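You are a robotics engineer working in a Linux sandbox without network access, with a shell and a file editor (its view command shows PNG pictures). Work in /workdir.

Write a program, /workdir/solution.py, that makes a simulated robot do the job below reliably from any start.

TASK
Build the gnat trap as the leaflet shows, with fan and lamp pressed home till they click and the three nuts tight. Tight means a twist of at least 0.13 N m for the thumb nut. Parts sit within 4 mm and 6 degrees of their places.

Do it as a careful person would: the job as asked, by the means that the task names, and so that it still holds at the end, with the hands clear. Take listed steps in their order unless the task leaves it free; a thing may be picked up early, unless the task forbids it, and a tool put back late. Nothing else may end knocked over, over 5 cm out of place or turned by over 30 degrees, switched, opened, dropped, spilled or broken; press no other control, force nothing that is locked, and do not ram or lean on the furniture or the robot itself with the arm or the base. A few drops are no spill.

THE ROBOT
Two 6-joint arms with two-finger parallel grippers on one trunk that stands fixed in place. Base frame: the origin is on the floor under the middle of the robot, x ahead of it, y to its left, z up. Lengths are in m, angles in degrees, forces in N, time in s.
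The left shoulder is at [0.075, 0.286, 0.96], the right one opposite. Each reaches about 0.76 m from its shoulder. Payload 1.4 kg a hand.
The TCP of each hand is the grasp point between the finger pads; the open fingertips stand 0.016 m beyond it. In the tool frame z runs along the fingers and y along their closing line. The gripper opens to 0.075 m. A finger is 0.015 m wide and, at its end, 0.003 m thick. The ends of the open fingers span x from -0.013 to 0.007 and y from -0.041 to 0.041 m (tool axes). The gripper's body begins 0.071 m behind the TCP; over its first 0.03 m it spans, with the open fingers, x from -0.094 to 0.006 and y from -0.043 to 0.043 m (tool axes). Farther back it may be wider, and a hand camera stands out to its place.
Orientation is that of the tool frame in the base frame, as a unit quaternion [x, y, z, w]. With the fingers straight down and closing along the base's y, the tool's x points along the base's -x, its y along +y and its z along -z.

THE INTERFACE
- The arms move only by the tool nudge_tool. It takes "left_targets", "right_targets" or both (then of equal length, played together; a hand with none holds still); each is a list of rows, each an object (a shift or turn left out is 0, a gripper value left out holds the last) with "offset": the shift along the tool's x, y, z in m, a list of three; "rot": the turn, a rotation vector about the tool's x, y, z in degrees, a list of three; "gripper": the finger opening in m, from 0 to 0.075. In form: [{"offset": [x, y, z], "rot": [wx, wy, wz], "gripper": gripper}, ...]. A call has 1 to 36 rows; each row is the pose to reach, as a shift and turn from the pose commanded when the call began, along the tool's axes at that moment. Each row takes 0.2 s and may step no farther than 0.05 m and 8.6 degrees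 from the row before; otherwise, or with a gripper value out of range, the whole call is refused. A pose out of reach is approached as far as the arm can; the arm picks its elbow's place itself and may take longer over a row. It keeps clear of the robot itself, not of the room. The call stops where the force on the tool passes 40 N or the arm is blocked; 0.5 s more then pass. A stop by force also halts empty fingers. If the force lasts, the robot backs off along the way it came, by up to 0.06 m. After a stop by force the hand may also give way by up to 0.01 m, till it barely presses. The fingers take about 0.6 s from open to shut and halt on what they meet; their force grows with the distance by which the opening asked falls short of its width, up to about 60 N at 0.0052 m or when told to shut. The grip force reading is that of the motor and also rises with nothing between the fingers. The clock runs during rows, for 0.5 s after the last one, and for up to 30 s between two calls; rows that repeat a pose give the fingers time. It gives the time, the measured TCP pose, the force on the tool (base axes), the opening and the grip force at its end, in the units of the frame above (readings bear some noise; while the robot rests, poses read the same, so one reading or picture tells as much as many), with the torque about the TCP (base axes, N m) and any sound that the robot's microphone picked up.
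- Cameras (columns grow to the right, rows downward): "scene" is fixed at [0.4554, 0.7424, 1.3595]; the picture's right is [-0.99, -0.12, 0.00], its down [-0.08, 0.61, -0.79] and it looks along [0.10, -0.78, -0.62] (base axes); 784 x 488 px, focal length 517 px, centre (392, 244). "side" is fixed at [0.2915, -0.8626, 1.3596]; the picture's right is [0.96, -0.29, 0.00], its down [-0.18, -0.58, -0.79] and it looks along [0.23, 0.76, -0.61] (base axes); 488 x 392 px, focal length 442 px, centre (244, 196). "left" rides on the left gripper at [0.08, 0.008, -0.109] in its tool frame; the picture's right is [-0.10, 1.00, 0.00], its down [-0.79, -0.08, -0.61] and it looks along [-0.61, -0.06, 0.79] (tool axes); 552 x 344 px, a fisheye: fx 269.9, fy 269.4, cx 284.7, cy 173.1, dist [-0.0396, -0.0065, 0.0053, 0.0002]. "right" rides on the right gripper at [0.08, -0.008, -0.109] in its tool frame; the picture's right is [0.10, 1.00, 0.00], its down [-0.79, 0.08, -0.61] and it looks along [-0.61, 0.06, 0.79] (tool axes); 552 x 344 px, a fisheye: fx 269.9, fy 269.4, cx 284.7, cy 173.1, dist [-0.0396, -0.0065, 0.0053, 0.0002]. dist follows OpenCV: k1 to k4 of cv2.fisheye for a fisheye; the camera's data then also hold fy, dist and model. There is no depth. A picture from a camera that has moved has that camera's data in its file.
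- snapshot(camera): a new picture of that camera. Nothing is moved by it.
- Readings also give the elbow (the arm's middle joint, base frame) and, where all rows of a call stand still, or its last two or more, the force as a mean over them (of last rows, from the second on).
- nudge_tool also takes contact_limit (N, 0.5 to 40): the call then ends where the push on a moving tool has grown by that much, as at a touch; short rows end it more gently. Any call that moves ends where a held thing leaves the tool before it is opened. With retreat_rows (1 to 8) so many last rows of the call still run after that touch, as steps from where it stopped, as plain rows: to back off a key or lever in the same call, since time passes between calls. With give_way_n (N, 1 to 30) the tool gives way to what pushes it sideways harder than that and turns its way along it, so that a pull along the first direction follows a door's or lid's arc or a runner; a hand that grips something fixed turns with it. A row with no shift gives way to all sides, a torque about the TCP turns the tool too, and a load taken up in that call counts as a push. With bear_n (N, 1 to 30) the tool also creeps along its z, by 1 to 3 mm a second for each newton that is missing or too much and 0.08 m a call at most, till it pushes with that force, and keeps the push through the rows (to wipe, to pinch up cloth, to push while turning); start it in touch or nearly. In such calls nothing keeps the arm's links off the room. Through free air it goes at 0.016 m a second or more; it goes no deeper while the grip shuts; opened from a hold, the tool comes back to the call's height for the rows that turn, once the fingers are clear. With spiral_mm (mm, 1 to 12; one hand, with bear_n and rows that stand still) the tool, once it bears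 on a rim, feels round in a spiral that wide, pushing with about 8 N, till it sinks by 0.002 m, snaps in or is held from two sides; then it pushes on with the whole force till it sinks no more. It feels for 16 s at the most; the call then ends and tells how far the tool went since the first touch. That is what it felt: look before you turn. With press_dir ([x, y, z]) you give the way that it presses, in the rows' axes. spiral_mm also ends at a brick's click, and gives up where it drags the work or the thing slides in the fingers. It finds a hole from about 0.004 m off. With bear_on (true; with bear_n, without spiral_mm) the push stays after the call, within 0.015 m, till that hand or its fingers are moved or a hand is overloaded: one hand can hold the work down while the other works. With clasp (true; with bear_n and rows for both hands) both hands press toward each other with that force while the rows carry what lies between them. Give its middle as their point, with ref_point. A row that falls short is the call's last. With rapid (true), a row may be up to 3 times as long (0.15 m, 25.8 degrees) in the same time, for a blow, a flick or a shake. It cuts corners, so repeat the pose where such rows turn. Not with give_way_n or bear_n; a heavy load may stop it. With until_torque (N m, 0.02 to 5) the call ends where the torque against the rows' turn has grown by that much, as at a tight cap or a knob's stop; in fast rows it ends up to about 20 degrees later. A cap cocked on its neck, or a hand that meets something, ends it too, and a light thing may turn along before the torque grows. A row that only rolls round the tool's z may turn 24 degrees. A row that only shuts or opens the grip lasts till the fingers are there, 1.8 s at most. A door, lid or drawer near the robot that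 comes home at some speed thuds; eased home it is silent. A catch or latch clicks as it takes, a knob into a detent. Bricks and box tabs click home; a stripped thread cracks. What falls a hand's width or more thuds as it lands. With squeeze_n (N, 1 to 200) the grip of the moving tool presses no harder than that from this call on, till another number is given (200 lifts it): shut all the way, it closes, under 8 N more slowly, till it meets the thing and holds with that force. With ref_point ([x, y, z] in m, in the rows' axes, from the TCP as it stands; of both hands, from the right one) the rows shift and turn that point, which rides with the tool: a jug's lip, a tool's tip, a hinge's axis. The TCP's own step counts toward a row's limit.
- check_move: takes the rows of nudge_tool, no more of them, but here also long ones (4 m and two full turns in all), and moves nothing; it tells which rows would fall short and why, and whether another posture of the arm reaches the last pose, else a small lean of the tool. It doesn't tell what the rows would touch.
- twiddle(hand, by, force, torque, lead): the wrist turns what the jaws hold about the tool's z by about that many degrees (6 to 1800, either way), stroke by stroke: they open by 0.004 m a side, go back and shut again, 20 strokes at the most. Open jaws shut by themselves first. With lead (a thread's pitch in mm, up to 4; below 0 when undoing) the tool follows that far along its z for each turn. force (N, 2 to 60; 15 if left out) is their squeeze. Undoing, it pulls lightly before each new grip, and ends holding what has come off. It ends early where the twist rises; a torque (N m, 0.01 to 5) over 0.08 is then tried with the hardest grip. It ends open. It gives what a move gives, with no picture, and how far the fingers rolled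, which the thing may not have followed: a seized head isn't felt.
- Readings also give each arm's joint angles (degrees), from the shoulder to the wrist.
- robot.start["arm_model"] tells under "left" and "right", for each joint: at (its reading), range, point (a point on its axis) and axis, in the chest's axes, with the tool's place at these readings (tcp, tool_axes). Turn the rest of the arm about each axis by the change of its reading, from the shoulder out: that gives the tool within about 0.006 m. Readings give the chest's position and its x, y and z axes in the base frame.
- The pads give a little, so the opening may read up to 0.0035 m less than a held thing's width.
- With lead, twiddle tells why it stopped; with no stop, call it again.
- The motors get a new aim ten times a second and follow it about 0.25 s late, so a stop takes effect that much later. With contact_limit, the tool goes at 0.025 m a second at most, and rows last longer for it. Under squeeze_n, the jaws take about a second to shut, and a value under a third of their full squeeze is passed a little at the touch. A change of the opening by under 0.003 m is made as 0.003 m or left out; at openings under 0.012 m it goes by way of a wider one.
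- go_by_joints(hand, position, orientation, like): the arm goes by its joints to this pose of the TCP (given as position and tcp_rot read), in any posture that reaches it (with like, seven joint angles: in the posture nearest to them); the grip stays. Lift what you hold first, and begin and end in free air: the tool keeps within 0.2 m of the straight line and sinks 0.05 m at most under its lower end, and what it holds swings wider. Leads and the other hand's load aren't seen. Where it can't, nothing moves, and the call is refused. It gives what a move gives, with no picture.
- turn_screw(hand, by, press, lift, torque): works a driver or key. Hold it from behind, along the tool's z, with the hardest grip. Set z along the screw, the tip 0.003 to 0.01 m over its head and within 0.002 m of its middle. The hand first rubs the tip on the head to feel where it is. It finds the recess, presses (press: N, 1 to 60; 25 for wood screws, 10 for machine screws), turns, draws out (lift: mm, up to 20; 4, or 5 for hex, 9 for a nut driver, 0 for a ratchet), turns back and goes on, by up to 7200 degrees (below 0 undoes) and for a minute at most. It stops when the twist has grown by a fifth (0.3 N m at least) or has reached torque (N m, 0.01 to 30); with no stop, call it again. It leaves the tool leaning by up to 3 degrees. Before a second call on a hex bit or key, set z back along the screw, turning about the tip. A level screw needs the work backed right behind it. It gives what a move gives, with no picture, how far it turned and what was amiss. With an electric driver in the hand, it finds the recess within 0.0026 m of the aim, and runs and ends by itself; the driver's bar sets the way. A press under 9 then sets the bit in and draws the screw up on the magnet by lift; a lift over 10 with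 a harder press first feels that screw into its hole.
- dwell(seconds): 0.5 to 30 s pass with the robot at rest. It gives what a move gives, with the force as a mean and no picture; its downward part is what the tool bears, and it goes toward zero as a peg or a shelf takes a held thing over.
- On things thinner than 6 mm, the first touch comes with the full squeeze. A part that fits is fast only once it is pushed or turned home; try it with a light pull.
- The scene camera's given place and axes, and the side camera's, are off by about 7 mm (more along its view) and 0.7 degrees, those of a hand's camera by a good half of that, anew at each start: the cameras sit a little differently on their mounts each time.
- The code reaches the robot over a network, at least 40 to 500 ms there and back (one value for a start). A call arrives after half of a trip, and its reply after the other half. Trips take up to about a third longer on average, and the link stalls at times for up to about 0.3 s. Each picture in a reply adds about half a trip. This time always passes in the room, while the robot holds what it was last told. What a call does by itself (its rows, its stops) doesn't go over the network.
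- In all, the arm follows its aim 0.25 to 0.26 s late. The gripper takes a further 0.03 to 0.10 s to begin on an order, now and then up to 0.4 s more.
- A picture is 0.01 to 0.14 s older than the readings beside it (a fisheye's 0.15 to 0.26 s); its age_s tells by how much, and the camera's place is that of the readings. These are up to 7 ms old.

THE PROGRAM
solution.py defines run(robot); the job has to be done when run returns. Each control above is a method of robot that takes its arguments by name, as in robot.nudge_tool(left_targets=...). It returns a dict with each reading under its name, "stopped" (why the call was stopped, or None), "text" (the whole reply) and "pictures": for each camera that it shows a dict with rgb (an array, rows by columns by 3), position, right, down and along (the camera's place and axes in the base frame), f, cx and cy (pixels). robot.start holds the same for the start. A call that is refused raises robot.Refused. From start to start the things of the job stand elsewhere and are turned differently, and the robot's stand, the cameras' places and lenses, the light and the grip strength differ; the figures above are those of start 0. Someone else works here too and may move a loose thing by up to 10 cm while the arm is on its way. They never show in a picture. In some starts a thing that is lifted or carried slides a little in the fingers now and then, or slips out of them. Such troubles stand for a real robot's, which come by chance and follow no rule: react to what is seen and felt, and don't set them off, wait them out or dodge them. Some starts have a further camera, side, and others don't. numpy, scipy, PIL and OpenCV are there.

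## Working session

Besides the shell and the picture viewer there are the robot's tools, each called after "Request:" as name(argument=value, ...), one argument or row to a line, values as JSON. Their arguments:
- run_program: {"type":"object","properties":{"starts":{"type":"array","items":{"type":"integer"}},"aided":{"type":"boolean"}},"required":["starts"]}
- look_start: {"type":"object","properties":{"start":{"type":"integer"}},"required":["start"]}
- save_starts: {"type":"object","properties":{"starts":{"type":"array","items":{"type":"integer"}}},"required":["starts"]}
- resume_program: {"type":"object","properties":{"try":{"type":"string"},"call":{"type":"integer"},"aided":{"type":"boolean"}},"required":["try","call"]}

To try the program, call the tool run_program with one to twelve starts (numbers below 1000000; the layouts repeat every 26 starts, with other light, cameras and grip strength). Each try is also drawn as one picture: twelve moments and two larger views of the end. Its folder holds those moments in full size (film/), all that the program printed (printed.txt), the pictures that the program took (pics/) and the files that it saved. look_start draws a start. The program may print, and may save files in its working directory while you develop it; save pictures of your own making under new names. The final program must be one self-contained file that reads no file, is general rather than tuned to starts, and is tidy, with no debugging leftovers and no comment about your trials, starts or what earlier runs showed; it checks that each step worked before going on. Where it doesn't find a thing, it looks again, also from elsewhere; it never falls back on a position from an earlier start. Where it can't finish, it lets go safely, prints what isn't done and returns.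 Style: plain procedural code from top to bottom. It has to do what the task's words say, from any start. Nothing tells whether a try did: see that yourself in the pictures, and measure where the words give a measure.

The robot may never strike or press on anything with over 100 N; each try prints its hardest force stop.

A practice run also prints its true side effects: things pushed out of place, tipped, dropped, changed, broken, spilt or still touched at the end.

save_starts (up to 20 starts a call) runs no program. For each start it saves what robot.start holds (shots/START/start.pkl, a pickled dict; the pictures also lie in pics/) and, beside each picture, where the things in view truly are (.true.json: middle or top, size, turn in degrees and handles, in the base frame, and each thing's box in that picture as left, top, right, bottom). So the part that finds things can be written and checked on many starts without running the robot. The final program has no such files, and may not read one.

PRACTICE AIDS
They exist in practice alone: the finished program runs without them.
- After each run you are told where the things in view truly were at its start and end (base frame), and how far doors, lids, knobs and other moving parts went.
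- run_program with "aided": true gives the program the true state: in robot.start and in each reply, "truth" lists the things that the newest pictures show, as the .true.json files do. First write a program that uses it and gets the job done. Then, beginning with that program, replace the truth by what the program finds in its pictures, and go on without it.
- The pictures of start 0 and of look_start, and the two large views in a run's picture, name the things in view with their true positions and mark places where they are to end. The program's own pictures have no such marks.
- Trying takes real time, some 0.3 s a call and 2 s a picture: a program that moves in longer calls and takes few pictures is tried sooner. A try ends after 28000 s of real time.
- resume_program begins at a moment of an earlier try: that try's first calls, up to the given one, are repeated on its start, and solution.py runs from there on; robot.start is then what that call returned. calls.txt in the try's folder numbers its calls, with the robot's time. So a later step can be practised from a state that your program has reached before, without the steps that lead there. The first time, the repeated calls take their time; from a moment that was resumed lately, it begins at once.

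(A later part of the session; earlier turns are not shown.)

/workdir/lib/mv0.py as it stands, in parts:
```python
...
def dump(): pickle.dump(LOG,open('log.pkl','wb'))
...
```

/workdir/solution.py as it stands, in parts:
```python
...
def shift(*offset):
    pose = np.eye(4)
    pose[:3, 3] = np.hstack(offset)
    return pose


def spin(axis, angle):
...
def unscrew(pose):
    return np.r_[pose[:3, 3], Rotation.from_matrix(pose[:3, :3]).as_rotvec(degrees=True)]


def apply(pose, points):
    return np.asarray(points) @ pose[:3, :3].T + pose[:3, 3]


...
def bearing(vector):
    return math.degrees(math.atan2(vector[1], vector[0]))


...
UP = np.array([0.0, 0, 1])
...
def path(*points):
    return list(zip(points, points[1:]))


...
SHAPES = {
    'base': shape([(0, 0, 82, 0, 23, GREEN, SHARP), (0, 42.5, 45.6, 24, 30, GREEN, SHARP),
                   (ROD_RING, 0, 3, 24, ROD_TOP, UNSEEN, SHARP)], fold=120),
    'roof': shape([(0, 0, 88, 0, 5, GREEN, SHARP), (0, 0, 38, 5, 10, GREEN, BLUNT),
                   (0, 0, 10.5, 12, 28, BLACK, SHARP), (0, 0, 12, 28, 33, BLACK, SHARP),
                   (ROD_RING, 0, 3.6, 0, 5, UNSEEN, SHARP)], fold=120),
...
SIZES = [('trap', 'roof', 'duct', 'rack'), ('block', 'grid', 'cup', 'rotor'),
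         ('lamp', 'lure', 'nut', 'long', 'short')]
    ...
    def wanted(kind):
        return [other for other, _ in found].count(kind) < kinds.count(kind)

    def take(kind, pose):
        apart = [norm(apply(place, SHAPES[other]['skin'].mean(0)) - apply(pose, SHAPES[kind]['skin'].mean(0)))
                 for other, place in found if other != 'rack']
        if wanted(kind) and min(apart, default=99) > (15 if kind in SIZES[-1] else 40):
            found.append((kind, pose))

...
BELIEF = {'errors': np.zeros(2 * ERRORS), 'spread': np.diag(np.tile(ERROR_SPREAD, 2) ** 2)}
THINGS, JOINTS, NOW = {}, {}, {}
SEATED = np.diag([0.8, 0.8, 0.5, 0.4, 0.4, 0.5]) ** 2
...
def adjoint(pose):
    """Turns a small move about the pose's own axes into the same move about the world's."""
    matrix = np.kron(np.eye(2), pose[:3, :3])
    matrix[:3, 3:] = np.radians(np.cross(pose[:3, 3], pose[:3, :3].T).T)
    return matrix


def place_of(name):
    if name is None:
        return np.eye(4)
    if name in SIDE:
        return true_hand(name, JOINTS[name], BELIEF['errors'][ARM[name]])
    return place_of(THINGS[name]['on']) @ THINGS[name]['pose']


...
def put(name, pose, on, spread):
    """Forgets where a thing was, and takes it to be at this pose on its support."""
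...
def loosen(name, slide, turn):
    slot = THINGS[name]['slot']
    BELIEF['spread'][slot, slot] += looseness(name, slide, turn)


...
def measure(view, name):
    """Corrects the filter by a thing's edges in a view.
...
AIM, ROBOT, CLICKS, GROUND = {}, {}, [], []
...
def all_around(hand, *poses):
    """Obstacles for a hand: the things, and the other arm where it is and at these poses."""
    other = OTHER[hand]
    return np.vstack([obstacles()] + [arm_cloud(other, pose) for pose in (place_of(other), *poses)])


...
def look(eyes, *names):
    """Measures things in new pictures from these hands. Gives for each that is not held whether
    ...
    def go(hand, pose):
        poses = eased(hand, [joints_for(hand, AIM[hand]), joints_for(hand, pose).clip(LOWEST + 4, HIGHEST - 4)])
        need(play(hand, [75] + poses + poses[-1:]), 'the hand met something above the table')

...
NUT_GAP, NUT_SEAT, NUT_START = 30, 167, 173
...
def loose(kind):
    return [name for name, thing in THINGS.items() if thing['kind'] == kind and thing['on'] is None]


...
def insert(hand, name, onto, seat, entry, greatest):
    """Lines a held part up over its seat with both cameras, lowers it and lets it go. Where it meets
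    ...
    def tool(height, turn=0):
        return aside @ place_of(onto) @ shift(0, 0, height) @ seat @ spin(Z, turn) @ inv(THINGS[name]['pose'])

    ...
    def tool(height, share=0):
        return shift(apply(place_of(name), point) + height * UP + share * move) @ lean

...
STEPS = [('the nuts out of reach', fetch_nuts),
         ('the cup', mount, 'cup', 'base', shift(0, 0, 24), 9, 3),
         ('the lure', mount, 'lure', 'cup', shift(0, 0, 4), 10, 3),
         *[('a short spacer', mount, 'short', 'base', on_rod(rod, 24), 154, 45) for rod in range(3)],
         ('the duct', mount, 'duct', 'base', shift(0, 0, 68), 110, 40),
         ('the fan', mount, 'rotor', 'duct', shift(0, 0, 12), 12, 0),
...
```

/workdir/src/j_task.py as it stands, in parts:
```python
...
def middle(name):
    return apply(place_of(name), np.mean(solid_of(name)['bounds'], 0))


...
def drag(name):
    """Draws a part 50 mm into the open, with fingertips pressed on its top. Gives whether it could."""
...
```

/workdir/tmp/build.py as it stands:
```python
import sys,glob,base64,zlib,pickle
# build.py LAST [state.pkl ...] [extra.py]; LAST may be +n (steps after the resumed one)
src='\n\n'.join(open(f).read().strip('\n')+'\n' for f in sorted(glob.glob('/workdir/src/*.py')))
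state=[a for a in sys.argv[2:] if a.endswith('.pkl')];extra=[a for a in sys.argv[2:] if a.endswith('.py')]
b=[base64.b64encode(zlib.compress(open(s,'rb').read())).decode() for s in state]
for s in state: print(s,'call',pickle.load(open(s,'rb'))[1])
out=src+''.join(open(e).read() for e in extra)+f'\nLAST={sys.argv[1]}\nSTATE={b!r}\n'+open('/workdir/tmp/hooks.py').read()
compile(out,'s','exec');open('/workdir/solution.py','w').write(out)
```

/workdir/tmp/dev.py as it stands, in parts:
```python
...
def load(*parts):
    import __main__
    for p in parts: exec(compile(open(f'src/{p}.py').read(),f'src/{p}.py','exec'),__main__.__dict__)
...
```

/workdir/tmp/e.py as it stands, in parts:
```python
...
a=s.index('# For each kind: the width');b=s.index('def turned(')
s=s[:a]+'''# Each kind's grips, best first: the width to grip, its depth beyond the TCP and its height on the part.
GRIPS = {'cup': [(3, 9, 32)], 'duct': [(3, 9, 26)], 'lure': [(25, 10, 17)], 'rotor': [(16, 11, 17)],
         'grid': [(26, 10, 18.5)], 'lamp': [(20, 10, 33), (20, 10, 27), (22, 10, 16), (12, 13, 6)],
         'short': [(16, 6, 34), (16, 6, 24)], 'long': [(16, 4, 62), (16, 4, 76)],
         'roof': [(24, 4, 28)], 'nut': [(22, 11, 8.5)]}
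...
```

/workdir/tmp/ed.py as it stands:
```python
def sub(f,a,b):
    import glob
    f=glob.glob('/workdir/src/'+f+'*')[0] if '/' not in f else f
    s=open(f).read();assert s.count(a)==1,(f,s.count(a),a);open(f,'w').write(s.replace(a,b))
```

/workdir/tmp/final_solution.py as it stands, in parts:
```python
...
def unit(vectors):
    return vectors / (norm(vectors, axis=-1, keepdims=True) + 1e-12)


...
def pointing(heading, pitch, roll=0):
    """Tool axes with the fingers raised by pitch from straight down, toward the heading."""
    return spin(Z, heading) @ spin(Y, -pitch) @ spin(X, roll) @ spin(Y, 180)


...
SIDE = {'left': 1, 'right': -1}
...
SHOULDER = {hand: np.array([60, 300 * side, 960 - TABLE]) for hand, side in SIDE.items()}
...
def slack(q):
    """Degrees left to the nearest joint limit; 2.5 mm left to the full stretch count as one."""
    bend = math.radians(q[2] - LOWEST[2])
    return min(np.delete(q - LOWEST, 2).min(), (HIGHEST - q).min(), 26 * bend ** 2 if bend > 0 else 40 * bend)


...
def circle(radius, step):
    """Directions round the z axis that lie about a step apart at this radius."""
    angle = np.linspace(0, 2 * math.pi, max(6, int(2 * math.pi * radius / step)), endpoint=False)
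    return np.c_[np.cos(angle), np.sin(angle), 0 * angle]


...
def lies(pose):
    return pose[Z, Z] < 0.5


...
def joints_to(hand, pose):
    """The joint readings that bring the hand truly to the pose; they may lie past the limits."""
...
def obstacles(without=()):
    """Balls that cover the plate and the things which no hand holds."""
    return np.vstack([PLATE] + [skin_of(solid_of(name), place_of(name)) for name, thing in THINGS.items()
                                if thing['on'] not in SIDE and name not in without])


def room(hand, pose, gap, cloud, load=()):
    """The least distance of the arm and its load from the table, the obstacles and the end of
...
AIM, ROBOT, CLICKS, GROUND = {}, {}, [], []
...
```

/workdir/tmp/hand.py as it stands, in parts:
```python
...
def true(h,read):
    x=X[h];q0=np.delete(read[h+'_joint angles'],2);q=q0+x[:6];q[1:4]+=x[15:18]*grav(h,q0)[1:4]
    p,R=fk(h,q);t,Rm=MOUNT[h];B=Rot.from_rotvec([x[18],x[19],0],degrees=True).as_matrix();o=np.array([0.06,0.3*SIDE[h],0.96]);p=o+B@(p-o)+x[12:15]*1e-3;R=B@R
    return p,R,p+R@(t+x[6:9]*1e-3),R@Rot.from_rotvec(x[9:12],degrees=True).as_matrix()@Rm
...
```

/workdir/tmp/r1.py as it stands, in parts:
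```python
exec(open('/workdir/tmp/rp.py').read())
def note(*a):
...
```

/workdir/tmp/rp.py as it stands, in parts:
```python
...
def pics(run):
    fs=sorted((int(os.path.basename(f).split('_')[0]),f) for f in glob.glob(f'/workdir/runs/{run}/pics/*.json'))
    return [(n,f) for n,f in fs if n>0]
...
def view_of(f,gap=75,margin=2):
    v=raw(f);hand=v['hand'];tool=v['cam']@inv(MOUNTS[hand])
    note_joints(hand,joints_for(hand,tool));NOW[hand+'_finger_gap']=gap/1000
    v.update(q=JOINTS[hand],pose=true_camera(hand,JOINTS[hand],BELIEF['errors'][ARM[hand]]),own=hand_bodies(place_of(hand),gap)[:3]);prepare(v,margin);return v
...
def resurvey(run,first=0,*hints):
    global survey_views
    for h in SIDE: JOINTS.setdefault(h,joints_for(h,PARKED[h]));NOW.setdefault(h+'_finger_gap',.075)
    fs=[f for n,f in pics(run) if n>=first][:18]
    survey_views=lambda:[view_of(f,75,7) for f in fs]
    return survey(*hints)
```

View /workdir/tmp/a.png

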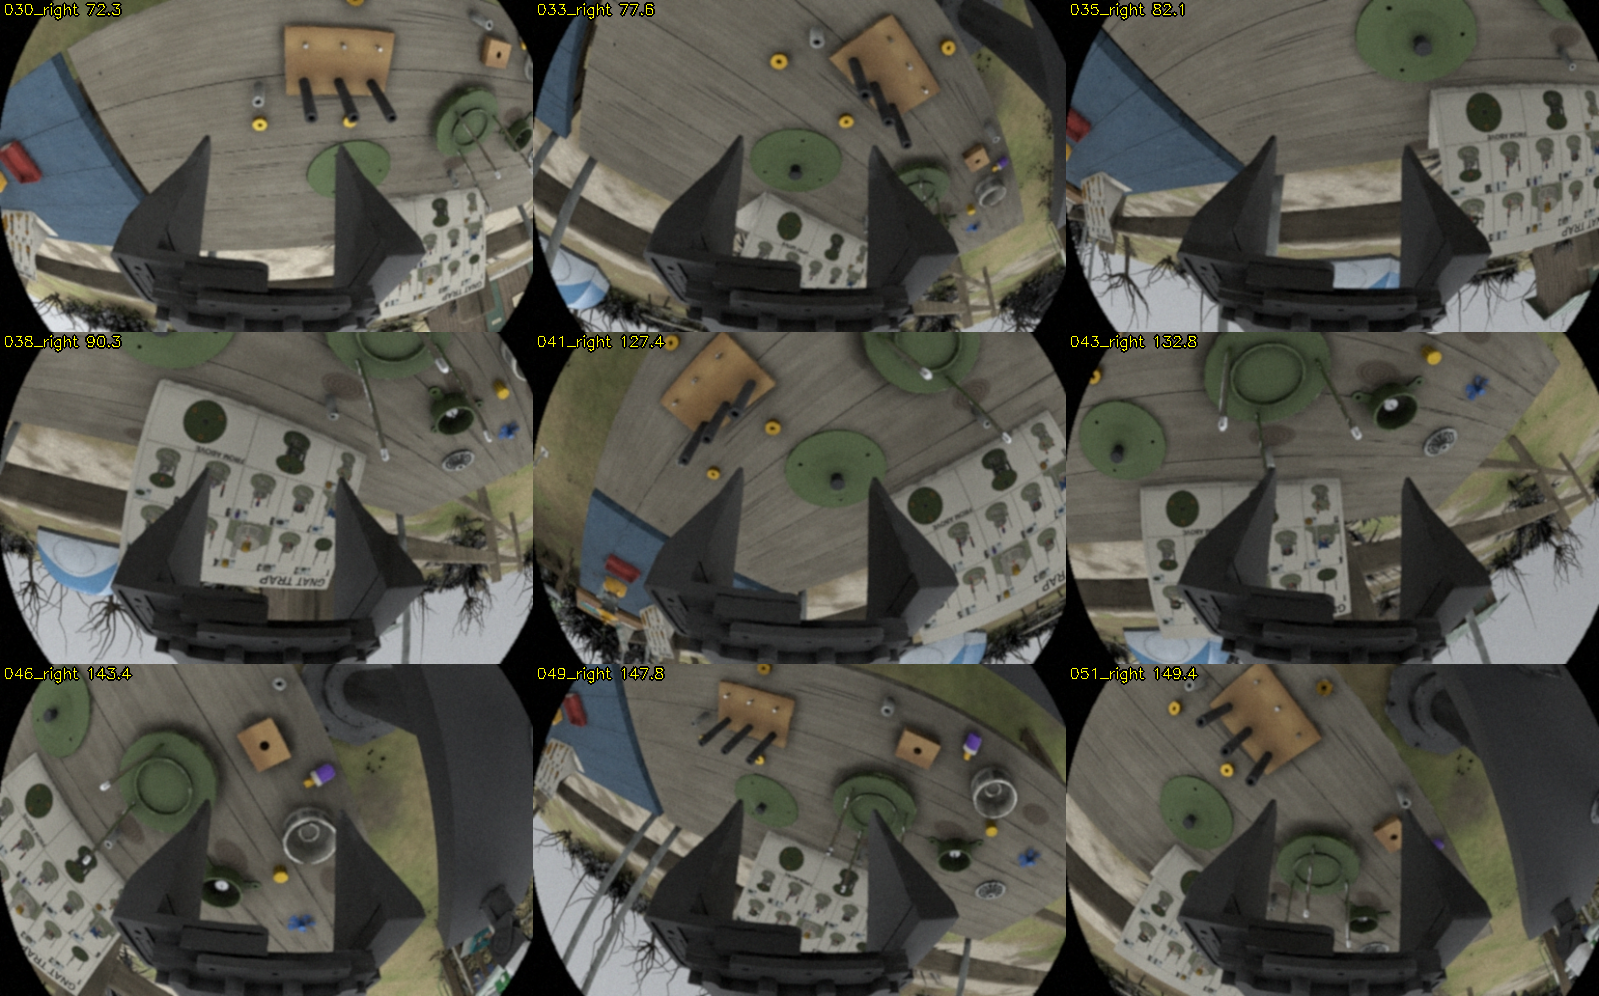

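```bash
cd /workdir; cp -r src old1/src_047; cp solution.py old1/solution_047.py; cat > tmp/e1.py <<'EOF'
import sys; sys.path.insert(0,'/workdir/tmp')
from ed import sub
sub('e_', '''    def take(kind, pose):
        apart = [norm(apply(place, SHAPES[other]['skin'].mean(0)) - apply(pose, SHAPES[kind]['skin'].mean(0)))
                 for other, place in found if other != 'rack']
        if wanted(kind) and min(apart, default=99) > (15 if kind in SIZES[-1] else 40):
            found.append((kind, pose))
''', '''    def take(kind, pose):
        if wanted(kind) and not any(overlap(kind, pose, *find) for find in found if find[0] != 'rack'):
            found.append((kind, pose))
''')
sub('e_', '''def search(kinds, views, known, hints):''', '''def overlap(kind, pose, other, place):
    """Whether two finds claim the same space, as a short spacer within a long one would."""
    skin, its_skin = apply(pose, SHAPES[kind]['skin']), apply(place, SHAPES[other]['skin'])
    if {kind, other} <= set(SIZES[-1]):
        near = cdist(skin, its_skin) < 5
        if max(near.any(0).mean(), near.any(1).mean()) > 0.5:
            return True
    return norm(skin.mean(0) - its_skin.mean(0)) < (15 if kind in SIZES[-1] else 40)


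def search(kinds, views, known, hints):''')
sub('i_', "'lure': [(25, 10, 17)]", "'lure': [(25, 10, 19.5)]")
sub('i_', '''    """The openings for holding and for letting go."""''', '''    """The openings for holding and for letting go; round the lure, wider than its socket in the cup."""''')
sub('i_', "    return width, max(13, width + 5)", "    return width, max(13, width + (11 if kind == 'lure' else 5))")
sub('f_', '''def measure_held(views, name):
    """Measures a held thing. It may have slid in the fingers, so the best of several turns is kept."""
    def recall(state):
        for table, saved in zip((BELIEF, THINGS), copy.deepcopy(state)):
            table.update(saved)

''', '''def recall(state):
    """Goes back to a saved copy of the filter and the things."""
    for table, saved in zip((BELIEF, THINGS), copy.deepcopy(state)):
        table.update(saved)


def measure_held(views, name):
    """Measures a held thing. It may have slid in the fingers, so the best of several turns is kept."""
''')
sub('j_', '''takes_thread(hand, [tool(0, turn) for turn in turns])):''', '''takes_thread(eyes, name, [tool(0, turn) for turn in turns])):''')
sub('j_', '''def takes_thread(hand, poses):
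    """Turns a held nut onto its rod through these poses, as far as the arm has room, and tries it
    with a light pull. Gives whether it is fast."""''', '''def leaves_rod(eyes, name):
    """Whether a lifted nut is seen to have left its rod; one that is fast tips the base over its far rim."""
    before, slot = copy.deepcopy((BELIEF, THINGS)), THINGS['base']['slot']
    hinge = spin(Z, bearing((inv(place_of('base')) @ place_of(name))[:3, 3])) @ shift(-82, 0, 0)
    tip = adjoint(hinge)[:, 4] * 2.5
    BELIEF['spread'][slot, slot] += np.outer(tip, tip)
    loosen('base', 2, 2)
    shown = look(eyes, 'base', name)['base']
    lifted = (inv(place_of('base')) @ place_of(name))[Z, 3] - NUT_START
    note('lifted', shown, lifted, unscrew(inv(before[1]['base']['pose']) @ place_of('base')))
    recall(before)
    return bool(shown) and lifted > 5


def takes_thread(eyes, name, poses):
    """Turns a held nut onto its rod through these poses, as far as the arm has room, and tries it
    with a light pull. Gives whether it is felt or seen to be fast."""''')
sub('j_', '''    cloud = all_around(hand)
    poses = poses[:1]''', '''    hand, cloud = eyes[-1], all_around(eyes[-1])
    poses = poses[:1]''')
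sub('j_', "    fast = abs(below + pull) > 5.5\n", "    fast = abs(below + pull) > 5.5 or not leaves_rod(eyes, name)\n")
EOF
python3 tmp/e1.py
cat > tmp/r2.py <<'EOF'
exec(open('/workdir/tmp/rp.py').read())
run='047_start71';F=dict(pics(run))
if os.path.exists('/tmp/t6/s71.pkl'):
    b,t,j,n,g=pickle.load(open('/tmp/t6/s71.pkl','rb'));BELIEF.update(b);THINGS.update(t);JOINTS.update(j);NOW.update(n)
else:
    resurvey(run);pickle.dump((BELIEF,THINGS,JOINTS,NOW,GROUND),open('/tmp/t6/s71.pkl','wb'))
for _,action,*d in STEPS:
    if action is mount: put(loose(d[0])[0],d[2],d[1],SEATED)
def note(*a): print('   ',*[round(float(x),2) if isinstance(x,(float,np.floating)) else x for x in a])
loosen('base',3,2)
for n,g in ((838,75),(839,29)):
    v=view_of(F[n],g);print(n,measure(v,'base'),place_of('base')[:3,3])
view_of(F[852],21);name=loose('nut')[0];pad=(place_of('right')@shift(1,0,11))[:3,3]
put(name,inv(place_of('right'))@shift(pad-8.5*UP),'right',np.diag([1.5,1.5,1.5,2,2,2])**2)
measure_held([view_of(F[852],21)],name)
for l,r in ((858,855),(861,862),(864,865),(871,872),(874,875),(877,879),(881,882),(884,885),(891,892)):
    V={'left':view_of(F[l],75),'right':view_of(F[r],21)}
    picture=lambda h:V[h]
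    print(l,r,'by readings',(inv(place_of('base'))@place_of(name))[:3,3]-[0,0,NUT_START])
    if l<870: print('  ',look(['left','right'],'base',name))
    print('  ',leaves_rod(['left','right'],name),leaves_rod(['right'],name))
EOF
cat > tmp/r3.py <<'EOF'
exec(open('/workdir/tmp/rp.py').read())
S=[]
def note(*a):
    if a[0].strip()=='find': S.append(a)
resurvey(sys.argv[1]);out=[]
for kind in ('short','long','nut','lamp','lure'):
    out.append(kind+' '+' '.join('%.2f%s'%(a[2],'*' if any(t['kind']==kind and norm((t['pose'][:3,3]-a[3])[:2])<6 for t in THINGS.values()) else '') for a in sorted(S,key=lambda a:-a[2]) if a[1]==kind and a[2]>.62))
print(sys.argv[1],len(THINGS),' | '.join(out))
EOF
(for s in 74 68 69 72 73 83 84 85 86 88 89; do OMP_NUM_THREADS=1 python3 tmp/r3.py 047_start$s; done > tmp/r3.log 2>&1 &) ; OMP_NUM_THREADS=1 python3 tmp/r2.py
```

```text
838 True [498.7 -43.8  -0.8]
839 True [498.8 -43.2  -0.8]
858 855 by readings [62.9 -0.4 34.2]
   {'base': True}
    lifted True 34.47 [ 0.  -0.1  0.1  0.  -0.1 -0.3]
    lifted True 34.89 [ 0.   0.1 -0.  -0.   0.  -0.6]
   True True
861 862 by readings [66.2  1.  20.1]
   {'base': True}
    lifted True 19.69 [ 0.1 -0.2  0.2  0.  -0.1 -0.2]
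    lifted True 19.9 [ 0.1  0.1  0.1  0.  -0.  -0.1]
   True True
864 865 by readings [64.9  0.3  6.7]
   {'base': True}
    lifted True 6.9 [ 0.  -0.1  0.   0.  -0.  -0.1]
    lifted True 6.88 [-0.3  0.   0.1 -0.  -0.  -0.5]
   True True
871 872 by readings [64.8 -2.9  1.3]
    lifted True 0.16 [ 2.8  0.4  1.7 -0.1 -1.2 -2.4]
    lifted True -0.65 [ 3.3  0.2  1.8 -0.1 -1.3 -0.2]
   False False
874 875 by readings [62.5 -3.3  3.5]
    lifted True -0.45 [ 2.9  0.   2.6 -0.1 -1.8 -2.6]
    lifted True -0.03 [ 2.8  0.2  2.4 -0.1 -1.6  0.1]
   False False
877 879 by readings [61.6 -3.7  4.2]
    lifted True -0.18 [ 4.  -1.2  3.2 -0.1 -2.2 -2.7]
    lifted True -0.16 [ 2.9 -0.1  2.8 -0.1 -1.9 -1.7]
   False False
881 882 by readings [62.6 -2.4  4.4]
    lifted True -0.8 [ 3.2  0.7  2.7 -0.1 -1.8 -2.8]
    lifted True -0.61 [ 3.7  1.4  2.8 -0.1 -1.9 -1.8]
   False False
884 885 by readings [62.2 -2.2  5.2]
    lifted True 1.09 [ 2.3  1.7  2.8 -0.1 -1.9 -2.9]
    lifted True 0.49 [ 3.8  2.5  2.6 -0.1 -1.8 -1.2]
   False False
891 892 by readings [70.4  2.3 10.5]
    lifted True 4.08 [ 7.4  1.   2.3  0.1 -1.6 -1.4]
    lifted None 11.24 [-0. -0. -0.  0.  0. -0.]
   False False
```

```bash
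cd /workdir; python3 - <<'EOF'
import glob,os
def table(run,a,b):
    fs=sorted((int(os.path.basename(f).split('_')[0]),f) for f in glob.glob(f'runs/{run}/pics/*.json'))
    fs=[x for x in fs if x[0]>0]
    S=[(int(l.split()[0]),float(l.split()[1])) for l in open(f'runs/{run}/calls.txt') if l.split()[3]=='snapshot']
    print(' '.join(f'{n}{os.path.basename(f).split("_")[1][0]}@{t:.0f}' for (n,f),(c,t) in zip(fs,S) if a<t<b))
table('047_start71',440,1000)
EOF
cat tmp/r3.log
```

```text
213l@452 214r@452 221r@490 223r@495 225r@498 229r@502 233r@514 236l@525 239l@528 240r@528 242l@531 243r@532 245l@535 246r@535 250l@541 251r@541 254l@544 255r@544 259l@549 260r@550 263l@558 264r@558 268l@564 269r@564 274r@576 277l@586 280l@588 281r@588 283l@591 284r@591 288l@597 289r@597 293l@603 294r@603 298l@608 299r@608 303l@614 304r@614 308l@620 309r@621 311l@624 312r@624 316l@630 317r@630 319l@633 320r@633 325r@646 328l@655 331l@657 332r@658 334l@661 335r@661 339l@667 340r@667 344l@673 345r@674 348l@677 349r@677 353l@683 354r@683 356l@686 357r@686 361l@693 362r@693 365l@698 366r@698 368l@701 369r@701 373l@706 374r@706 376l@709 377r@710 382r@720 387r@727 396l@747 399l@751 401l@755 403l@759 405l@763 407l@767 409l@771 411l@774 413l@778 416r@784 418r@788 421r@792 423r@796 425r@801 427r@804 429r@808 431r@812 433r@815 438r@856 440r@858 442r@860 446r@864 450r@877 453l@885 456l@887 457r@887 459l@890 460r@890 464l@896 465r@896 468l@898 469r@898 478l@917 479r@917 485l@948 487l@950 489l@953 493l@957 496l@968 499r@975 502r@977 503l@978 505r@983 506l@983 514r@998 515l@998
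047_start74 20 short 0.95* 0.88* 0.75* 0.67 | long 0.87* 0.82* 0.80* | nut 1.06* 0.99* 0.97* 0.66 | lamp 0.94* | lure 1.02*
047_start68 20 short 1.05* 1.00* 0.88* | long 0.97* 0.94* 0.91* | nut 1.10* 1.05* 1.05* 0.67 | lamp 0.93* | lure 1.04*
```

```bash
cd /workdir; python3 - <<'EOF'
import cv2,numpy as np,json
P='runs/047_start71/pics/'
N=['229_right','233_right','245_left','246_right','254_left','255_right','283_left','284_right','334_left','335_right','459_left','460_right']
def g(n):
    im=cv2.imread(P+n+'.png')[20:260,130:430].astype(np.float32)
    im=np.clip((im/255)**.8*255,0,255).astype(np.uint8)
    im=cv2.resize(im,None,fx=1.33,fy=1.33,interpolation=cv2.INTER_CUBIC);cv2.putText(im,n,(3,14),0,.5,(0,255,255),1);return im
a=[g(n) for n in N]
cv2.imwrite('tmp/a.png',np.vstack([np.hstack(a[i:i+4]) for i in (0,4,8)]))
EOF
```

```text
(no output)
```

View /workdir/tmp/a.png

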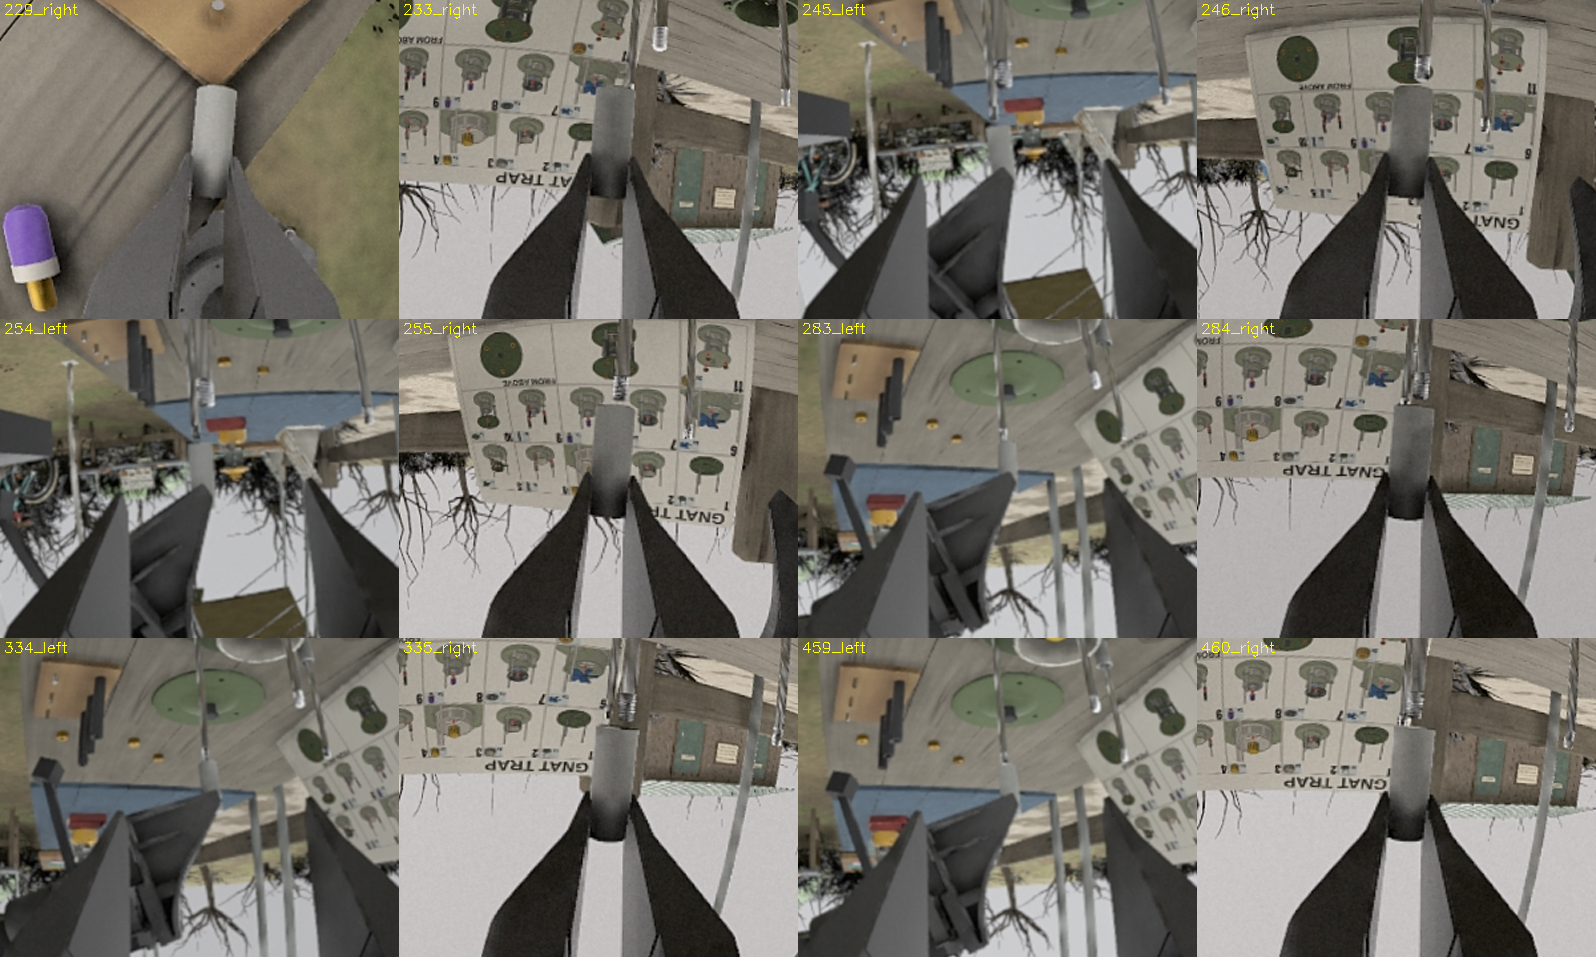

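```bash
cd /workdir; python3 tmp/build.py 99; OMP_NUM_THREADS=1 timeout 500 python3 tmp/mock.py 18 2>&1 | tail -8 | cut -c1-900; cat tmp/r3.log; python3 - <<'EOF'
import json,glob
f=glob.glob('/workdir/shots/18/pics/*scene*.true.json')[0]
d=json.load(open(f));d=d if isinstance(d,list) else d.get('things',d)
for t in d: print(t.get('name'),t.get('middle'),t.get('turn',t.get('turned')),t.get('size'),end=' | ')
EOF
cat tmp/mock.py | head -60
```

```text
18 calls 176 t 437 cpu 118 cup L 60 1.7|lure L 30 0.7|short 17 L 60 1.5|short 19 R 60 1.2|short 18 R 60 1.8|duct L 58 2.0|rotor L 30 1.2|grid L 30 1.5
 174 TROUBLE no hand can reach the lamp 1804
047_start74 20 short 0.95* 0.88* 0.75* 0.67 | long 0.87* 0.82* 0.80* | nut 1.06* 0.99* 0.97* 0.66 | lamp 0.94* | lure 1.02*
047_start68 20 short 1.05* 1.00* 0.88* | long 0.97* 0.94* 0.91* | nut 1.10* 1.05* 1.05* 0.67 | lamp 0.93* | lure 1.04*
047_start69 20 short 1.05* 1.00* 0.95* | long 0.97* 0.95* 0.94* | nut 1.14* 1.08* 1.01* 0.72 | lamp 0.94* | lure 1.05* 0.81
047_start72 20 short 1.04* 1.01* 0.90* | long 0.99* 0.95* 0.92* | nut 1.09* 0.96* 0.92* | lamp 0.93* | lure 1.00* 0.71
047_start73 20 short 1.07* 0.99* 0.98* | long 0.98* 0.95* 0.90* | nut 1.15* 1.11* 1.03* | lamp 0.91* | lure 1.05*
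gnat trap base None None [0.164, 0.164, 0.175] | catch cup None None [0.082, 0.082, 0.04] | scent lure None None [0.025, 0.025, 0.024] | fan duct None None [0.131, 0.117, 0.034] | lamp grid None None [0.092, 0.09, 0.024] | rain roof None None [0.176, 0.176, 0.033] | short spacer None None [0.016, 0.016, 0.044] | long spacer None None [0.016, 0.016, 0.088] | short spacer None None [0.016, 0.016, 0.044] | long spacer None None [0.016, 0.016, 0.088] | short spacer None None [0.016, 0.016, 0.044] | long spacer None None [0.016, 0.016, 0.088] | fan rotor None None [0.062, 0.064, 0.02] | violet lamp None None [0.022, 0.022, 0.047] | thumb nut None None [0.022, 0.022, 0.012] | thumb nut None None [0.022, 0.022, 0.012] | # mock.py start... : runs solution.py's motion logic on an ideal robot, pictures stubbed
import sys,os,pickle,time,glob,json
os.makedirs('/tmp/mock%d'%os.getpid(),exist_ok=True);os.chdir('/tmp/mock%d'%os.getpid())
SRC=open('/workdir/solution.py').read()
NAMES={'gnat trap base':'base','catch cup':'cup','scent lure':'lure','fan duct':'duct','lamp grid':'grid','rain roof':'roof','short spacer':'short','long spacer':'long','fan rotor':'rotor','violet lamp':'lamp','thumb nut':'nut'}
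for s in map(int,sys.argv[1:]):
    G={};exec(compile(SRC,'solution.py','exec'),G);np=G['np']
    if os.path.exists('log.txt'): os.remove('log.txt')
    class R:
        Refused=ValueError
        def __init__(r):
            r.P=dict(G['PARKED']);r.gap={'left':.075,'right':.075};r.t=0;r.start=r.reply()
        def reply(r):
            d=dict(stopped=None,text='heard: click',time=r.t)
            for h in r.P:
                d.update({h+'_position':(r.P[h][:3,3]+[0,0,720])/1000,h+'_tcp_rot':G['Rotation'].from_matrix(r.P[h][:3,:3]).as_quat(),h+'_wrist_force':np.zeros(3),h+'_torque':np.array([0,0,getattr(r,'tq',0)]),h+'_finger_gap':r.gap[h],h+'_finger_force':0})
            return d
        def nudge_tool(r,**a):
            W=[w for h in r.P for w in a.get(h+'_targets',[])]
            r.tq=0 if any('gripper' in w for w in W) else .5 if a.get('squeeze_n',0)>100 else 0
            if a.get('squeeze_n',0)>100 and max(abs(x) for w in W for x in w['rot'])<2 and not getattr(r,'tq0',0): r.tq=0
            r.tq0=r.tq
            for h in r.P:
                rows=a.get(h+'_targets')
                if not rows: continue
                assert len(rows)<=36;last=np.eye(4);k=3 if a.get('rapid') else 1
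                for w in rows:
                    T=G['screw'](np.r_[np.multiply(w['offset'],1000),w['rot']]);d=G['unscrew'](np.linalg.inv(last)@T);last=T
                    assert np.linalg.norm(d[:3])<50*k and np.linalg.norm(d[3:])<8.6*k,d
                    if 'gripper' in w:
                        r.gap[h]=w['gripper']
                        if w['gripper']==0:
                            p=G['place_of'](h)[:3,3];D={n:G['distance'](G['solid_of'](n),G['apply'](np.linalg.inv(G['place_of'](n)),G['apply'](G['place_of'](h),[[1,0,9]])))[0] for n in G['THINGS'] if n.split()[0] in G['GRIPS']};n=min(D,key=D.get)
                            if D[n]<8: r.gap[h]=G['gaps'](n.split()[0],np.linalg.inv(G['place_of'](n))@G['place_of'](h))[0]/1000
                r.P[h]=r.P[h]@T;r.t+=.2*len(rows)+.6
            return r.reply()
    def survey(*h):
        if G['THINGS']: raise KeyError('second survey')
        k,_,*ds=pickle.load(open(glob.glob(f'/workdir/tmp/s0/{s}.pkl')[0],'rb'))
        for d,e in zip((G['BELIEF'],G['THINGS']),ds): d.update(e)
        T=G['THINGS'];b=T['base']['pose'];T['base']['pose']=max((b@G['spin'](2,a) for a in(0,120,240)),key=lambda p:p[:3,0]@b[:3,3])
        G['GROUND'].extend(t['pose'][:2,3] for n,t in T.items() if n!='leaflet');return True
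    _tt=G['takes_thread'];G['takes_thread']=lambda *a:_tt(*a) or True
    G['survey']=survey;G['look']=lambda e,*n:dict.fromkeys(n,True);G['dev_look']=lambda h:0
    t0=time.time();r=R();G['print']=lambda *a,**k:print(*a,**k) if 'file' in k else None;G['run'](r)
    L=open('log.txt').read().split('\n')
    print(s,'calls',G['DEV']['n'],'t %.0f cpu %.0f'%(r.t,time.time()-t0),'|'.join(' '.join(l.split()[2:]).replace('left','L').replace('right','R') for l in L if ' plan ' in l[:11]),flush=True)
    for l in L:
        if 'TROUBLE' in l: print(l)
    if any('Traceback' in l or 'Error' in l for l in L) and not any('second survey' in l for l in L): print('\n'.join(L[-10:]))
    os.system(f'cp log.txt /workdir/tmp/mock{s}.txt; rm -rf /workdir/runs/m{s}_; mkdir /workdir/runs/m{s}_; mv state*.pkl /workdir/runs/m{s}_')
```

```bash
cd /workdir; sed -n 56,120p src/a_arm.py; cat src/g_plan.py
```

```text
def bearing(vector):
    return math.degrees(math.atan2(vector[1], vector[0]))


def pointing(heading, pitch, roll=0):
    """Tool axes with the fingers raised by pitch from straight down, toward the heading."""
    return spin(Z, heading) @ spin(Y, -pitch) @ spin(X, roll) @ spin(Y, 180)


def between(start, end, step=20, turn=5):
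    """Poses along the straight way from start to end, without the start."""
    way = unscrew(inv(start) @ end)
    count = max(1, math.ceil(max(norm(way[:3]) / step, norm(way[3:]) / turn)))
    return [start @ screw(way * (i + 1) / count) for i in range(count)]


# ------------------------------------------------------------------------------- the arms

TABLE = 720
SIDE = {'left': 1, 'right': -1}
OTHER = {'left': 'right', 'right': 'left'}
SHOULDER = {hand: np.array([60, 300 * side, 960 - TABLE]) for hand, side in SIDE.items()}
LINKS = np.array([[20, 0, 0], [0, 0, 264], [245, 0, 60], [0, 0, -74], [-44, 0, -166.3]])
LOWEST = np.array([-148, -88, 14, -88, 2, -118])
HIGHEST = np.array([173, 118, 175, 88, 178, 118])


def chain(hand, q, stretch=(0, 0, 0)):
    """Poses of the shoulder, elbow, wrist pitch joint, wrist centre and tool."""
    side = SIDE[hand]
    turns = [spin(Z, -side * q[0]), spin(Y, q[1]), spin(Y, q[2] - 90), spin(Y, q[3] - 90),
             spin(X, side * (q[4] - 90)) @ spin(Z, side * q[5])]
    poses = [shift(SHOULDER[hand])]
    for turn, link, more in zip(turns, LINKS, (0, *stretch, 0)):
        poses.append(poses[-1] @ turn @ shift(link * (1 + more)))
    return poses[1:-1] + [poses[-1] @ spin(Y, 180)]


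def joints_for(hand, pose):
    """Joint angles for a tool pose; the elbow's lies under its limit where the pose is too far."""
    side = SIDE[hand]
    wrist = apply(pose, LINKS[4]) - SHOULDER[hand]
    swing = bearing(wrist)
    axes = spin(Z, -swing) @ pose @ spin(Y, 180)
    tilt = math.atan2(axes[0, 2], axes[2, 2])
    out = math.hypot(*wrist[:2]) - 20 + 74 * math.sin(tilt)
    up = wrist[2] + 74 * math.cos(tilt)
    span, upper, fore = math.hypot(out, up), 264, math.hypot(245, 60)
    bend = math.acos(max(-1, min(1, (span ** 2 - upper ** 2 - fore ** 2) / (2 * upper * fore))))
    lean = math.atan2(out, up) - math.atan2(fore * math.sin(bend), upper + fore * math.cos(bend))
    elbow, beyond = bend + math.atan2(60, 245), max(0, span - upper - fore) / 100
    return np.degrees([-side * math.radians(swing), lean, elbow - beyond, tilt + math.pi - lean - elbow,
                       math.pi / 2 - side * math.asin(max(-1, min(1, axes[1, 2]))),
                       side * math.atan2(axes[1, 0], axes[1, 1])])


def slack(q):
    """Degrees left to the nearest joint limit; 2.5 mm left to the full stretch count as one."""
    bend = math.radians(q[2] - LOWEST[2])
    return min(np.delete(q - LOWEST, 2).min(), (HIGHEST - q).min(), 26 * bend ** 2 if bend > 0 else 40 * bend)


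# ------------------------------------------------------------------------------- finding ways

ARM_RADIUS = 40
# Balls (x, y, z, radius) that cover the front of the plate on which the arms stand.
PLATE = np.insert(lattice((55, 95, 135), steps(-405, 405, 27), (70, 128)), 3, 34, axis=1)


def joints_to(hand, pose):
    """The joint readings that bring the hand truly to the pose; they may lie past the limits."""
    errors = BELIEF['errors'][ARM[hand]]
    aim = joints_for(hand, pose)
    q = aim - errors[OFFSET]
    for _ in range(3):
        if slack(q) > -6 and q[2] > LOWEST[2]:
            q = q + aim - joints_for(hand, true_hand(hand, q, errors))
    return q


def arm_balls(hand, q):
    """Centres of balls that cover the upper arm, and of those that cover the forearm and the wrist."""
    _, elbow, fore, wrist, _ = chain(hand, q)
    return (apply(elbow, [(0, 0, -35 * i) for i in range(10)]),
            np.vstack([apply(fore, [(-35 * i, 0, 0) for i in range(8)]),
                       apply(wrist, [(0, 0, 37), (0, 0, 0), (30, 0, 0), (55, 0, 0)])]))


def load_of(hand):
    return [(solid_of(name), thing['pose']) for name, thing in THINGS.items() if thing['on'] == hand]


def skin_of(solid, pose):
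    return np.insert(apply(pose, solid['skin']), 3, 0, axis=1)


def arm_cloud(hand, pose):
    bodies = hand_bodies(pose, gap_of(hand)) + [(solid, pose @ held) for solid, held in load_of(hand)]
    corners = np.vstack([apply(place, solid['corners'][::1 + len(solid['corners']) // 100]) for solid, place in bodies])
    balls = np.vstack(arm_balls(hand, joints_for(hand, pose)))
    return np.vstack([np.insert(balls, 3, ARM_RADIUS + 10, axis=1), np.insert(corners, 3, 15, axis=1)])


def obstacles(without=()):
    """Balls that cover the plate and the things which no hand holds."""
    return np.vstack([PLATE] + [skin_of(solid_of(name), place_of(name)) for name, thing in THINGS.items()
                                if thing['on'] not in SIDE and name not in without])


def room(hand, pose, gap, cloud, load=()):
    """The least distance of the arm and its load from the table, the obstacles and the end of
    its reach, up to 30."""
    q = joints_for(hand, pose)
    least = 30 if slack(q) > 12 else min(30, 6 * slack(joints_to(hand, pose)) - 4)
    if least < -9:
        return least
    upper, balls = arm_balls(hand, q)
    near = np.vstack([cloud.compress(cdist([apply(pose, [-10, 0, -60])], cloud[:, :3])[0] < 220, 0),
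                      np.insert(upper, 3, ARM_RADIUS + 5, axis=1)]).T.copy()
    for solid, place in hand_bodies(pose, gap) + [(solid, pose @ held) for solid, held in load]:
        low, high = np.array(solid['bounds'])[..., None]
        local = place[:3, :3].T @ near[:3] - place[:3, :3].T @ place[:3, 3:]
        around = np.flatnonzero(np.maximum(low - local, local - high).max(0) < least + near[3])
        # A fingertip may brush the table.
        least = min(least, apply(place, solid['corners'])[:, Z].min() + 2.5 * (solid is FINGER))
        if len(around):
            least = min(least, (distance(solid, local.T[around]) - near[3, around]).min())
    tall = cloud.compress(cloud[:, Z] + cloud[:, 3] > balls[:, Z].min() - ARM_RADIUS - least, 0)
    return (cdist(balls, tall[:, :3]).min(0) - tall[:, 3] - ARM_RADIUS).min(initial=least)


def way_out(hand, pose, gap, cloud, load=(), least=-2):
    """Poses that lead in straight lines from a pose among things into open space, or None.
    Plans ask for some room to spare; a move that is under way makes do with less."""
    start = room(hand, pose, gap, cloud, load)
    if start > 20:
        return [pose]
    ahead = spin(Z, bearing(pose[:3, Z] - pose[:3, X]))
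    margins = [margin for margin in (8, 4, 1, -0.5, -2) if margin >= least]
    for margin, lift, turn, rise in itertools.product(margins, (0, 15), (0, 25, -25, 60, -60), (90, 60, 35, 12)):
        if rise == 90 and (lift or turn):
            continue
        corner = shift(0, 0, lift) @ pose
        direction = (ahead @ spin(Z, turn) @ spin(Y, rise))[:3, X] * -1
        for place in between(pose, corner, 8)[:lift] + between(corner, shift(direction * 260) @ corner, 8):
            free = room(hand, place, gap, cloud, load)
            if free < min(margin, start - 0.5):
                break
            if free > 20:
                return [pose, corner, place] if lift and place[Z, 3] > corner[Z, 3] else [pose, place]
    return None


def route(hand, start, goal, gap, cloud, load=()):
    """Joint angles that lead through open space from one pose to another, or None."""
    def clear(a, b):
        shares = RANDOM.permutation(steps(0, 1, 2 / (np.abs(b - a).max() + 0.1)))
        return all(room(hand, chain(hand, a + share * (b - a))[-1], gap, cloud, load) > least for share in shares)

    def raised(pose, scale):
        inward = unit((SHOULDER[hand] - pose[:3, 3]) * [1, 1, 0])
        return shift(scale * (RANDOM.random() * UP + RANDOM.random() * inward + RANDOM.normal(0, 0.25, 3))) @ pose

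    least = min(13, room(hand, start, gap, cloud, load) - 1)
    for scale in [0] + list(np.linspace(60, 450, 300)):
        vias = [raised(pose, scale) for pose in (start, goal) if scale and RANDOM.random() < 0.8]
        stops = [joints_for(hand, pose) for pose in [start, *vias, goal]]
        if all(slack(joints_to(hand, pose)) > 3 for pose in vias) and all(map(clear, stops, stops[1:])):
            return [joints_to(hand, pose) for pose in [*vias, goal]]
    return None


def viewpoint(hand, target, gap, cloud, across=None):
    """A free pose from which the hand's camera sees the target point: steeply from above, or at
    right angles to a direction. None if there is none."""
    others = [(solid_of(name), place_of(name)) for name in THINGS if THINGS[name]['on'] not in SIDE
              and distance(solid_of(name), apply(inv(place_of(name)), target[None]))[0] > 12]
    choices = []
    for heading, pitch, away in itertools.product(range(-120, 121, 15), range(-15, 61, 15), (200, 250, 310, 380, 450)):
        axes = pointing(heading, pitch)
        sight = (axes @ CAMERA[hand])[:3, :3] @ unit(np.array([0, -0.22, 1]))
        eye = target - away * sight
        cost = away / 100 + (pitch / 30 if across is None else 4 * abs(sight @ across) + abs(pitch - 45) / 60)
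        pose = shift(eye - apply(axes, CAMERA[hand][:3, 3])) @ axes
        q = joints_for(hand, pose)
        if slack(q) > 6 and pose[Z, 3] > 110:
            choices.append((cost + (abs(q[4] - 90) + abs(q[5])) / 300, eye, pose))
    for _, eye, pose in sorted(choices, key=lambda choice: choice[0]):
        if room(hand, pose, gap, cloud) > 25 and not hidden(others, target[None], eye, 6)[0]:
            return pose
    return None
```

```bash
cd /workdir; cat > tmp/r4.py <<'EOF'
exec(open('/workdir/tmp/rp.py').read())
k,n,*ds,ground=pickle.load(open(glob.glob('/workdir/runs/m18_/state10_*.pkl')[0],'rb'))
for d,e in zip((BELIEF,THINGS,JOINTS,NOW,AIM),ds): d.update(e)
GROUND.extend(ground)
for n in THINGS:
    if THINGS[n]['on'] is None: print(n,middle(n),end=' | ')
P=place_of('lamp');print('\nlamp foot',P[:3,3],'axis',P[:3,Z].round(2).tolist(),{h:(round(norm((middle('lamp')-SHOULDER[h])[:2])),round(bearing(middle('lamp')-SHOULDER[h]))) for h in SIDE})
cloud=obstacles(['lamp']);top=middle('lamp')+10*UP
for hand in SIDE:
    best=[]
    for heading,pitch,roll in itertools.product(range(-60,61,5),range(30,81,3),range(-180,180,15)):
        lean=pointing(heading,pitch)@spin(Z,roll)
        for nm,tool in (('tip',shift(top)@lean@shift(0,0,-16)),('grip',shift(middle('lamp'))@lean@shift(-1,0,-10))):
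            s=slack(joints_to(hand,tool))
            if s>0:
                r=room(hand,tool,0 if nm=='tip' else 30,cloud)
                best.append((round(min(r,6*s-4),1),nm,heading,pitch,roll,round(s,1)))
    for nm in ('tip','grip'): print(hand,sorted([b for b in best if b[1]==nm],reverse=True)[:8])
EOF
OMP_NUM_THREADS=1 python3 tmp/r4.py; ls runs | grep -E "start(18|44)"; ls shots/18/pics
```

```text
leaflet [935.2  -7.  128.2] | base [581.9  82.4  85.8] | roof [ 698.5 -213.2   16.3] | rack [ 438.4 -103.1    2.7] | block [448.9 109.6   8.2] | lamp [772.  108.2   8.6] | nut 11 [ 507.8 -307.4    5.5] | nut 12 [ 420.  -313.6    5.7] | nut 13 [ 499.  -257.3    5.7] | long 14 [ 468.5 -153.    52.9] | long 15 [467.3 -52.2  52.5] | long 16 [ 468.  -102.5   52.6] | 
lamp foot [758.  125.8   8.4] axis [0.62, -0.78, 0.01] {'left': (737, -15), 'right': (821, 30)}
left [(np.float64(6.6), 'tip', -50, 66, 75, 2.4), (np.float64(3.0), 'tip', -50, 69, 75, 3.5), (np.float64(2.8), 'tip', -45, 57, 90, 1.3), (np.float64(2.7), 'tip', -45, 69, 75, 6.1), (np.float64(2.3), 'tip', -45, 66, 75, 5.0), (np.float64(2.1), 'tip', -10, 54, -105, 3.1), (np.float64(1.9), 'tip', -45, 63, 75, 3.5), (np.float64(1.8), 'tip', -45, 60, 75, 1.6)]
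left [(np.float64(-6.9), 'grip', -5, 57, -90, 1.5), (np.float64(-6.9), 'grip', -10, 57, -90, 0.4), (np.float64(-7.1), 'grip', -5, 60, -90, 3.3), (np.float64(-7.1), 'grip', -10, 60, -90, 2.3), (np.float64(-7.1), 'grip', -15, 60, -90, 0.6), (np.float64(-7.2), 'grip', -5, 54, -105, 1.2), (np.float64(-7.2), 'grip', -10, 54, -105, 0.3), (np.float64(-7.3), 'grip', -5, 63, -90, 4.8)]
right []
right []
022_start18
030_start18
000_left.json
000_left.png
000_left.true.json
000_right.json
000_right.png
000_right.true.json
000_scene.json
000_scene.png
000_scene.true.json
000_side.json
000_side.png
000_side.true.json
```

```bash
cd /workdir; cp -r src old1/src_048pre; cat > tmp/e1.py <<'EOF'
import sys; sys.path.insert(0,'/workdir/tmp')
from ed import sub
sub('j_', '''    """Draws a part 50 mm into the open, with fingertips pressed on its top. Gives whether it could."""''',
'''    """Draws a part 50 mm into the open, with fingertips pressed on its top; one that could roll, along
    its axis. Gives whether it could."""''')
sub('j_', '''    for way, lead in itertools.product(sorted(circle(2, 1), key=merit)[:-8:-1], (0, 1)):''',
'''    ways = sorted(circle(2, 1), key=merit)[:-8:-1]
    if lies(place_of(name)):
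        ways = [max((unit(place_of(name)[:3, Z] * [sign, sign, 0]) for sign in (1, -1)), key=merit)]
    for way, lead in itertools.product(ways, (0, 1)):''')
sub('j_', "    return any(drag(name) for name in names if not lies(place_of(name)))", "    return any(map(drag, names))")
EOF
python3 tmp/e1.py; python3 tmp/build.py 99; OMP_NUM_THREADS=1 timeout 570 python3 tmp/mock.py 18 2>&1 | tail -8 | cut -c1-900; cat tmp/r3.log | tail -6
```

```text
18 calls 616 t 1536 cpu 234 cup L 60 1.7|lure L 30 0.7|short 17 L 60 1.5|short 19 R 60 1.2|short 18 R 60 1.8|duct L 58 2.0|rotor L 30 1.2|grid L 30 1.5|press lamp L 57|relay lamp L [ 433.8 -229.3 11. ] 3|lamp R 70 1.6|long 15 L 50 0.8|long 16 L 30 0.5|long 14 L 35 0.6|roof R 52 0.8|relay nut 11 R [521.7 -65.6 0. ] 3|nut 11 L 45 1.1|turn nut 11 L 55 20.0 -65.0|nut 13 R 52 1.4|turn nut 13 L 35 25.0 -75.0|nut 12 R 35 1.0|turn nut 12 L 50 20.0 -80.0
047_start83 20 short 1.02* 0.95* 0.84* 0.79 0.73 0.69 0.63 | long 0.93* 0.88* 0.88* | nut 1.13* 1.12* 1.08* 0.62 | lamp 0.97* | lure 1.03*
047_start84 20 short 0.98* 0.95* 0.95* | long 0.96* 0.95* 0.90* | nut 1.06* 1.00* 0.98* 0.65 | lamp 0.96* | lure 1.07*
047_start85 20 short 0.95* 0.91* 0.86* | long 0.87* 0.85* 0.85* 0.73* | nut 1.14* 1.09* 1.01* | lamp 0.94* | lure 1.04*
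047_start86 20 short 1.06* 1.01* 0.87* | long 0.96* 0.93* 0.91* | nut 1.09* 1.03* 1.02* | lamp 0.91* | lure 1.06*
047_start88 20 short 1.00* 0.98* 0.92* | long 0.97* 0.94* 0.90* | nut 1.09* 1.08* 0.91* 0.64 | lamp 0.96* | lure 1.02*
047_start89 20 short 1.00* 1.00* 0.97* | long 1.03* 1.03* 1.01* | nut 1.13* 1.09* 1.05* 0.66 | lamp 0.95* | lure 1.02*
```

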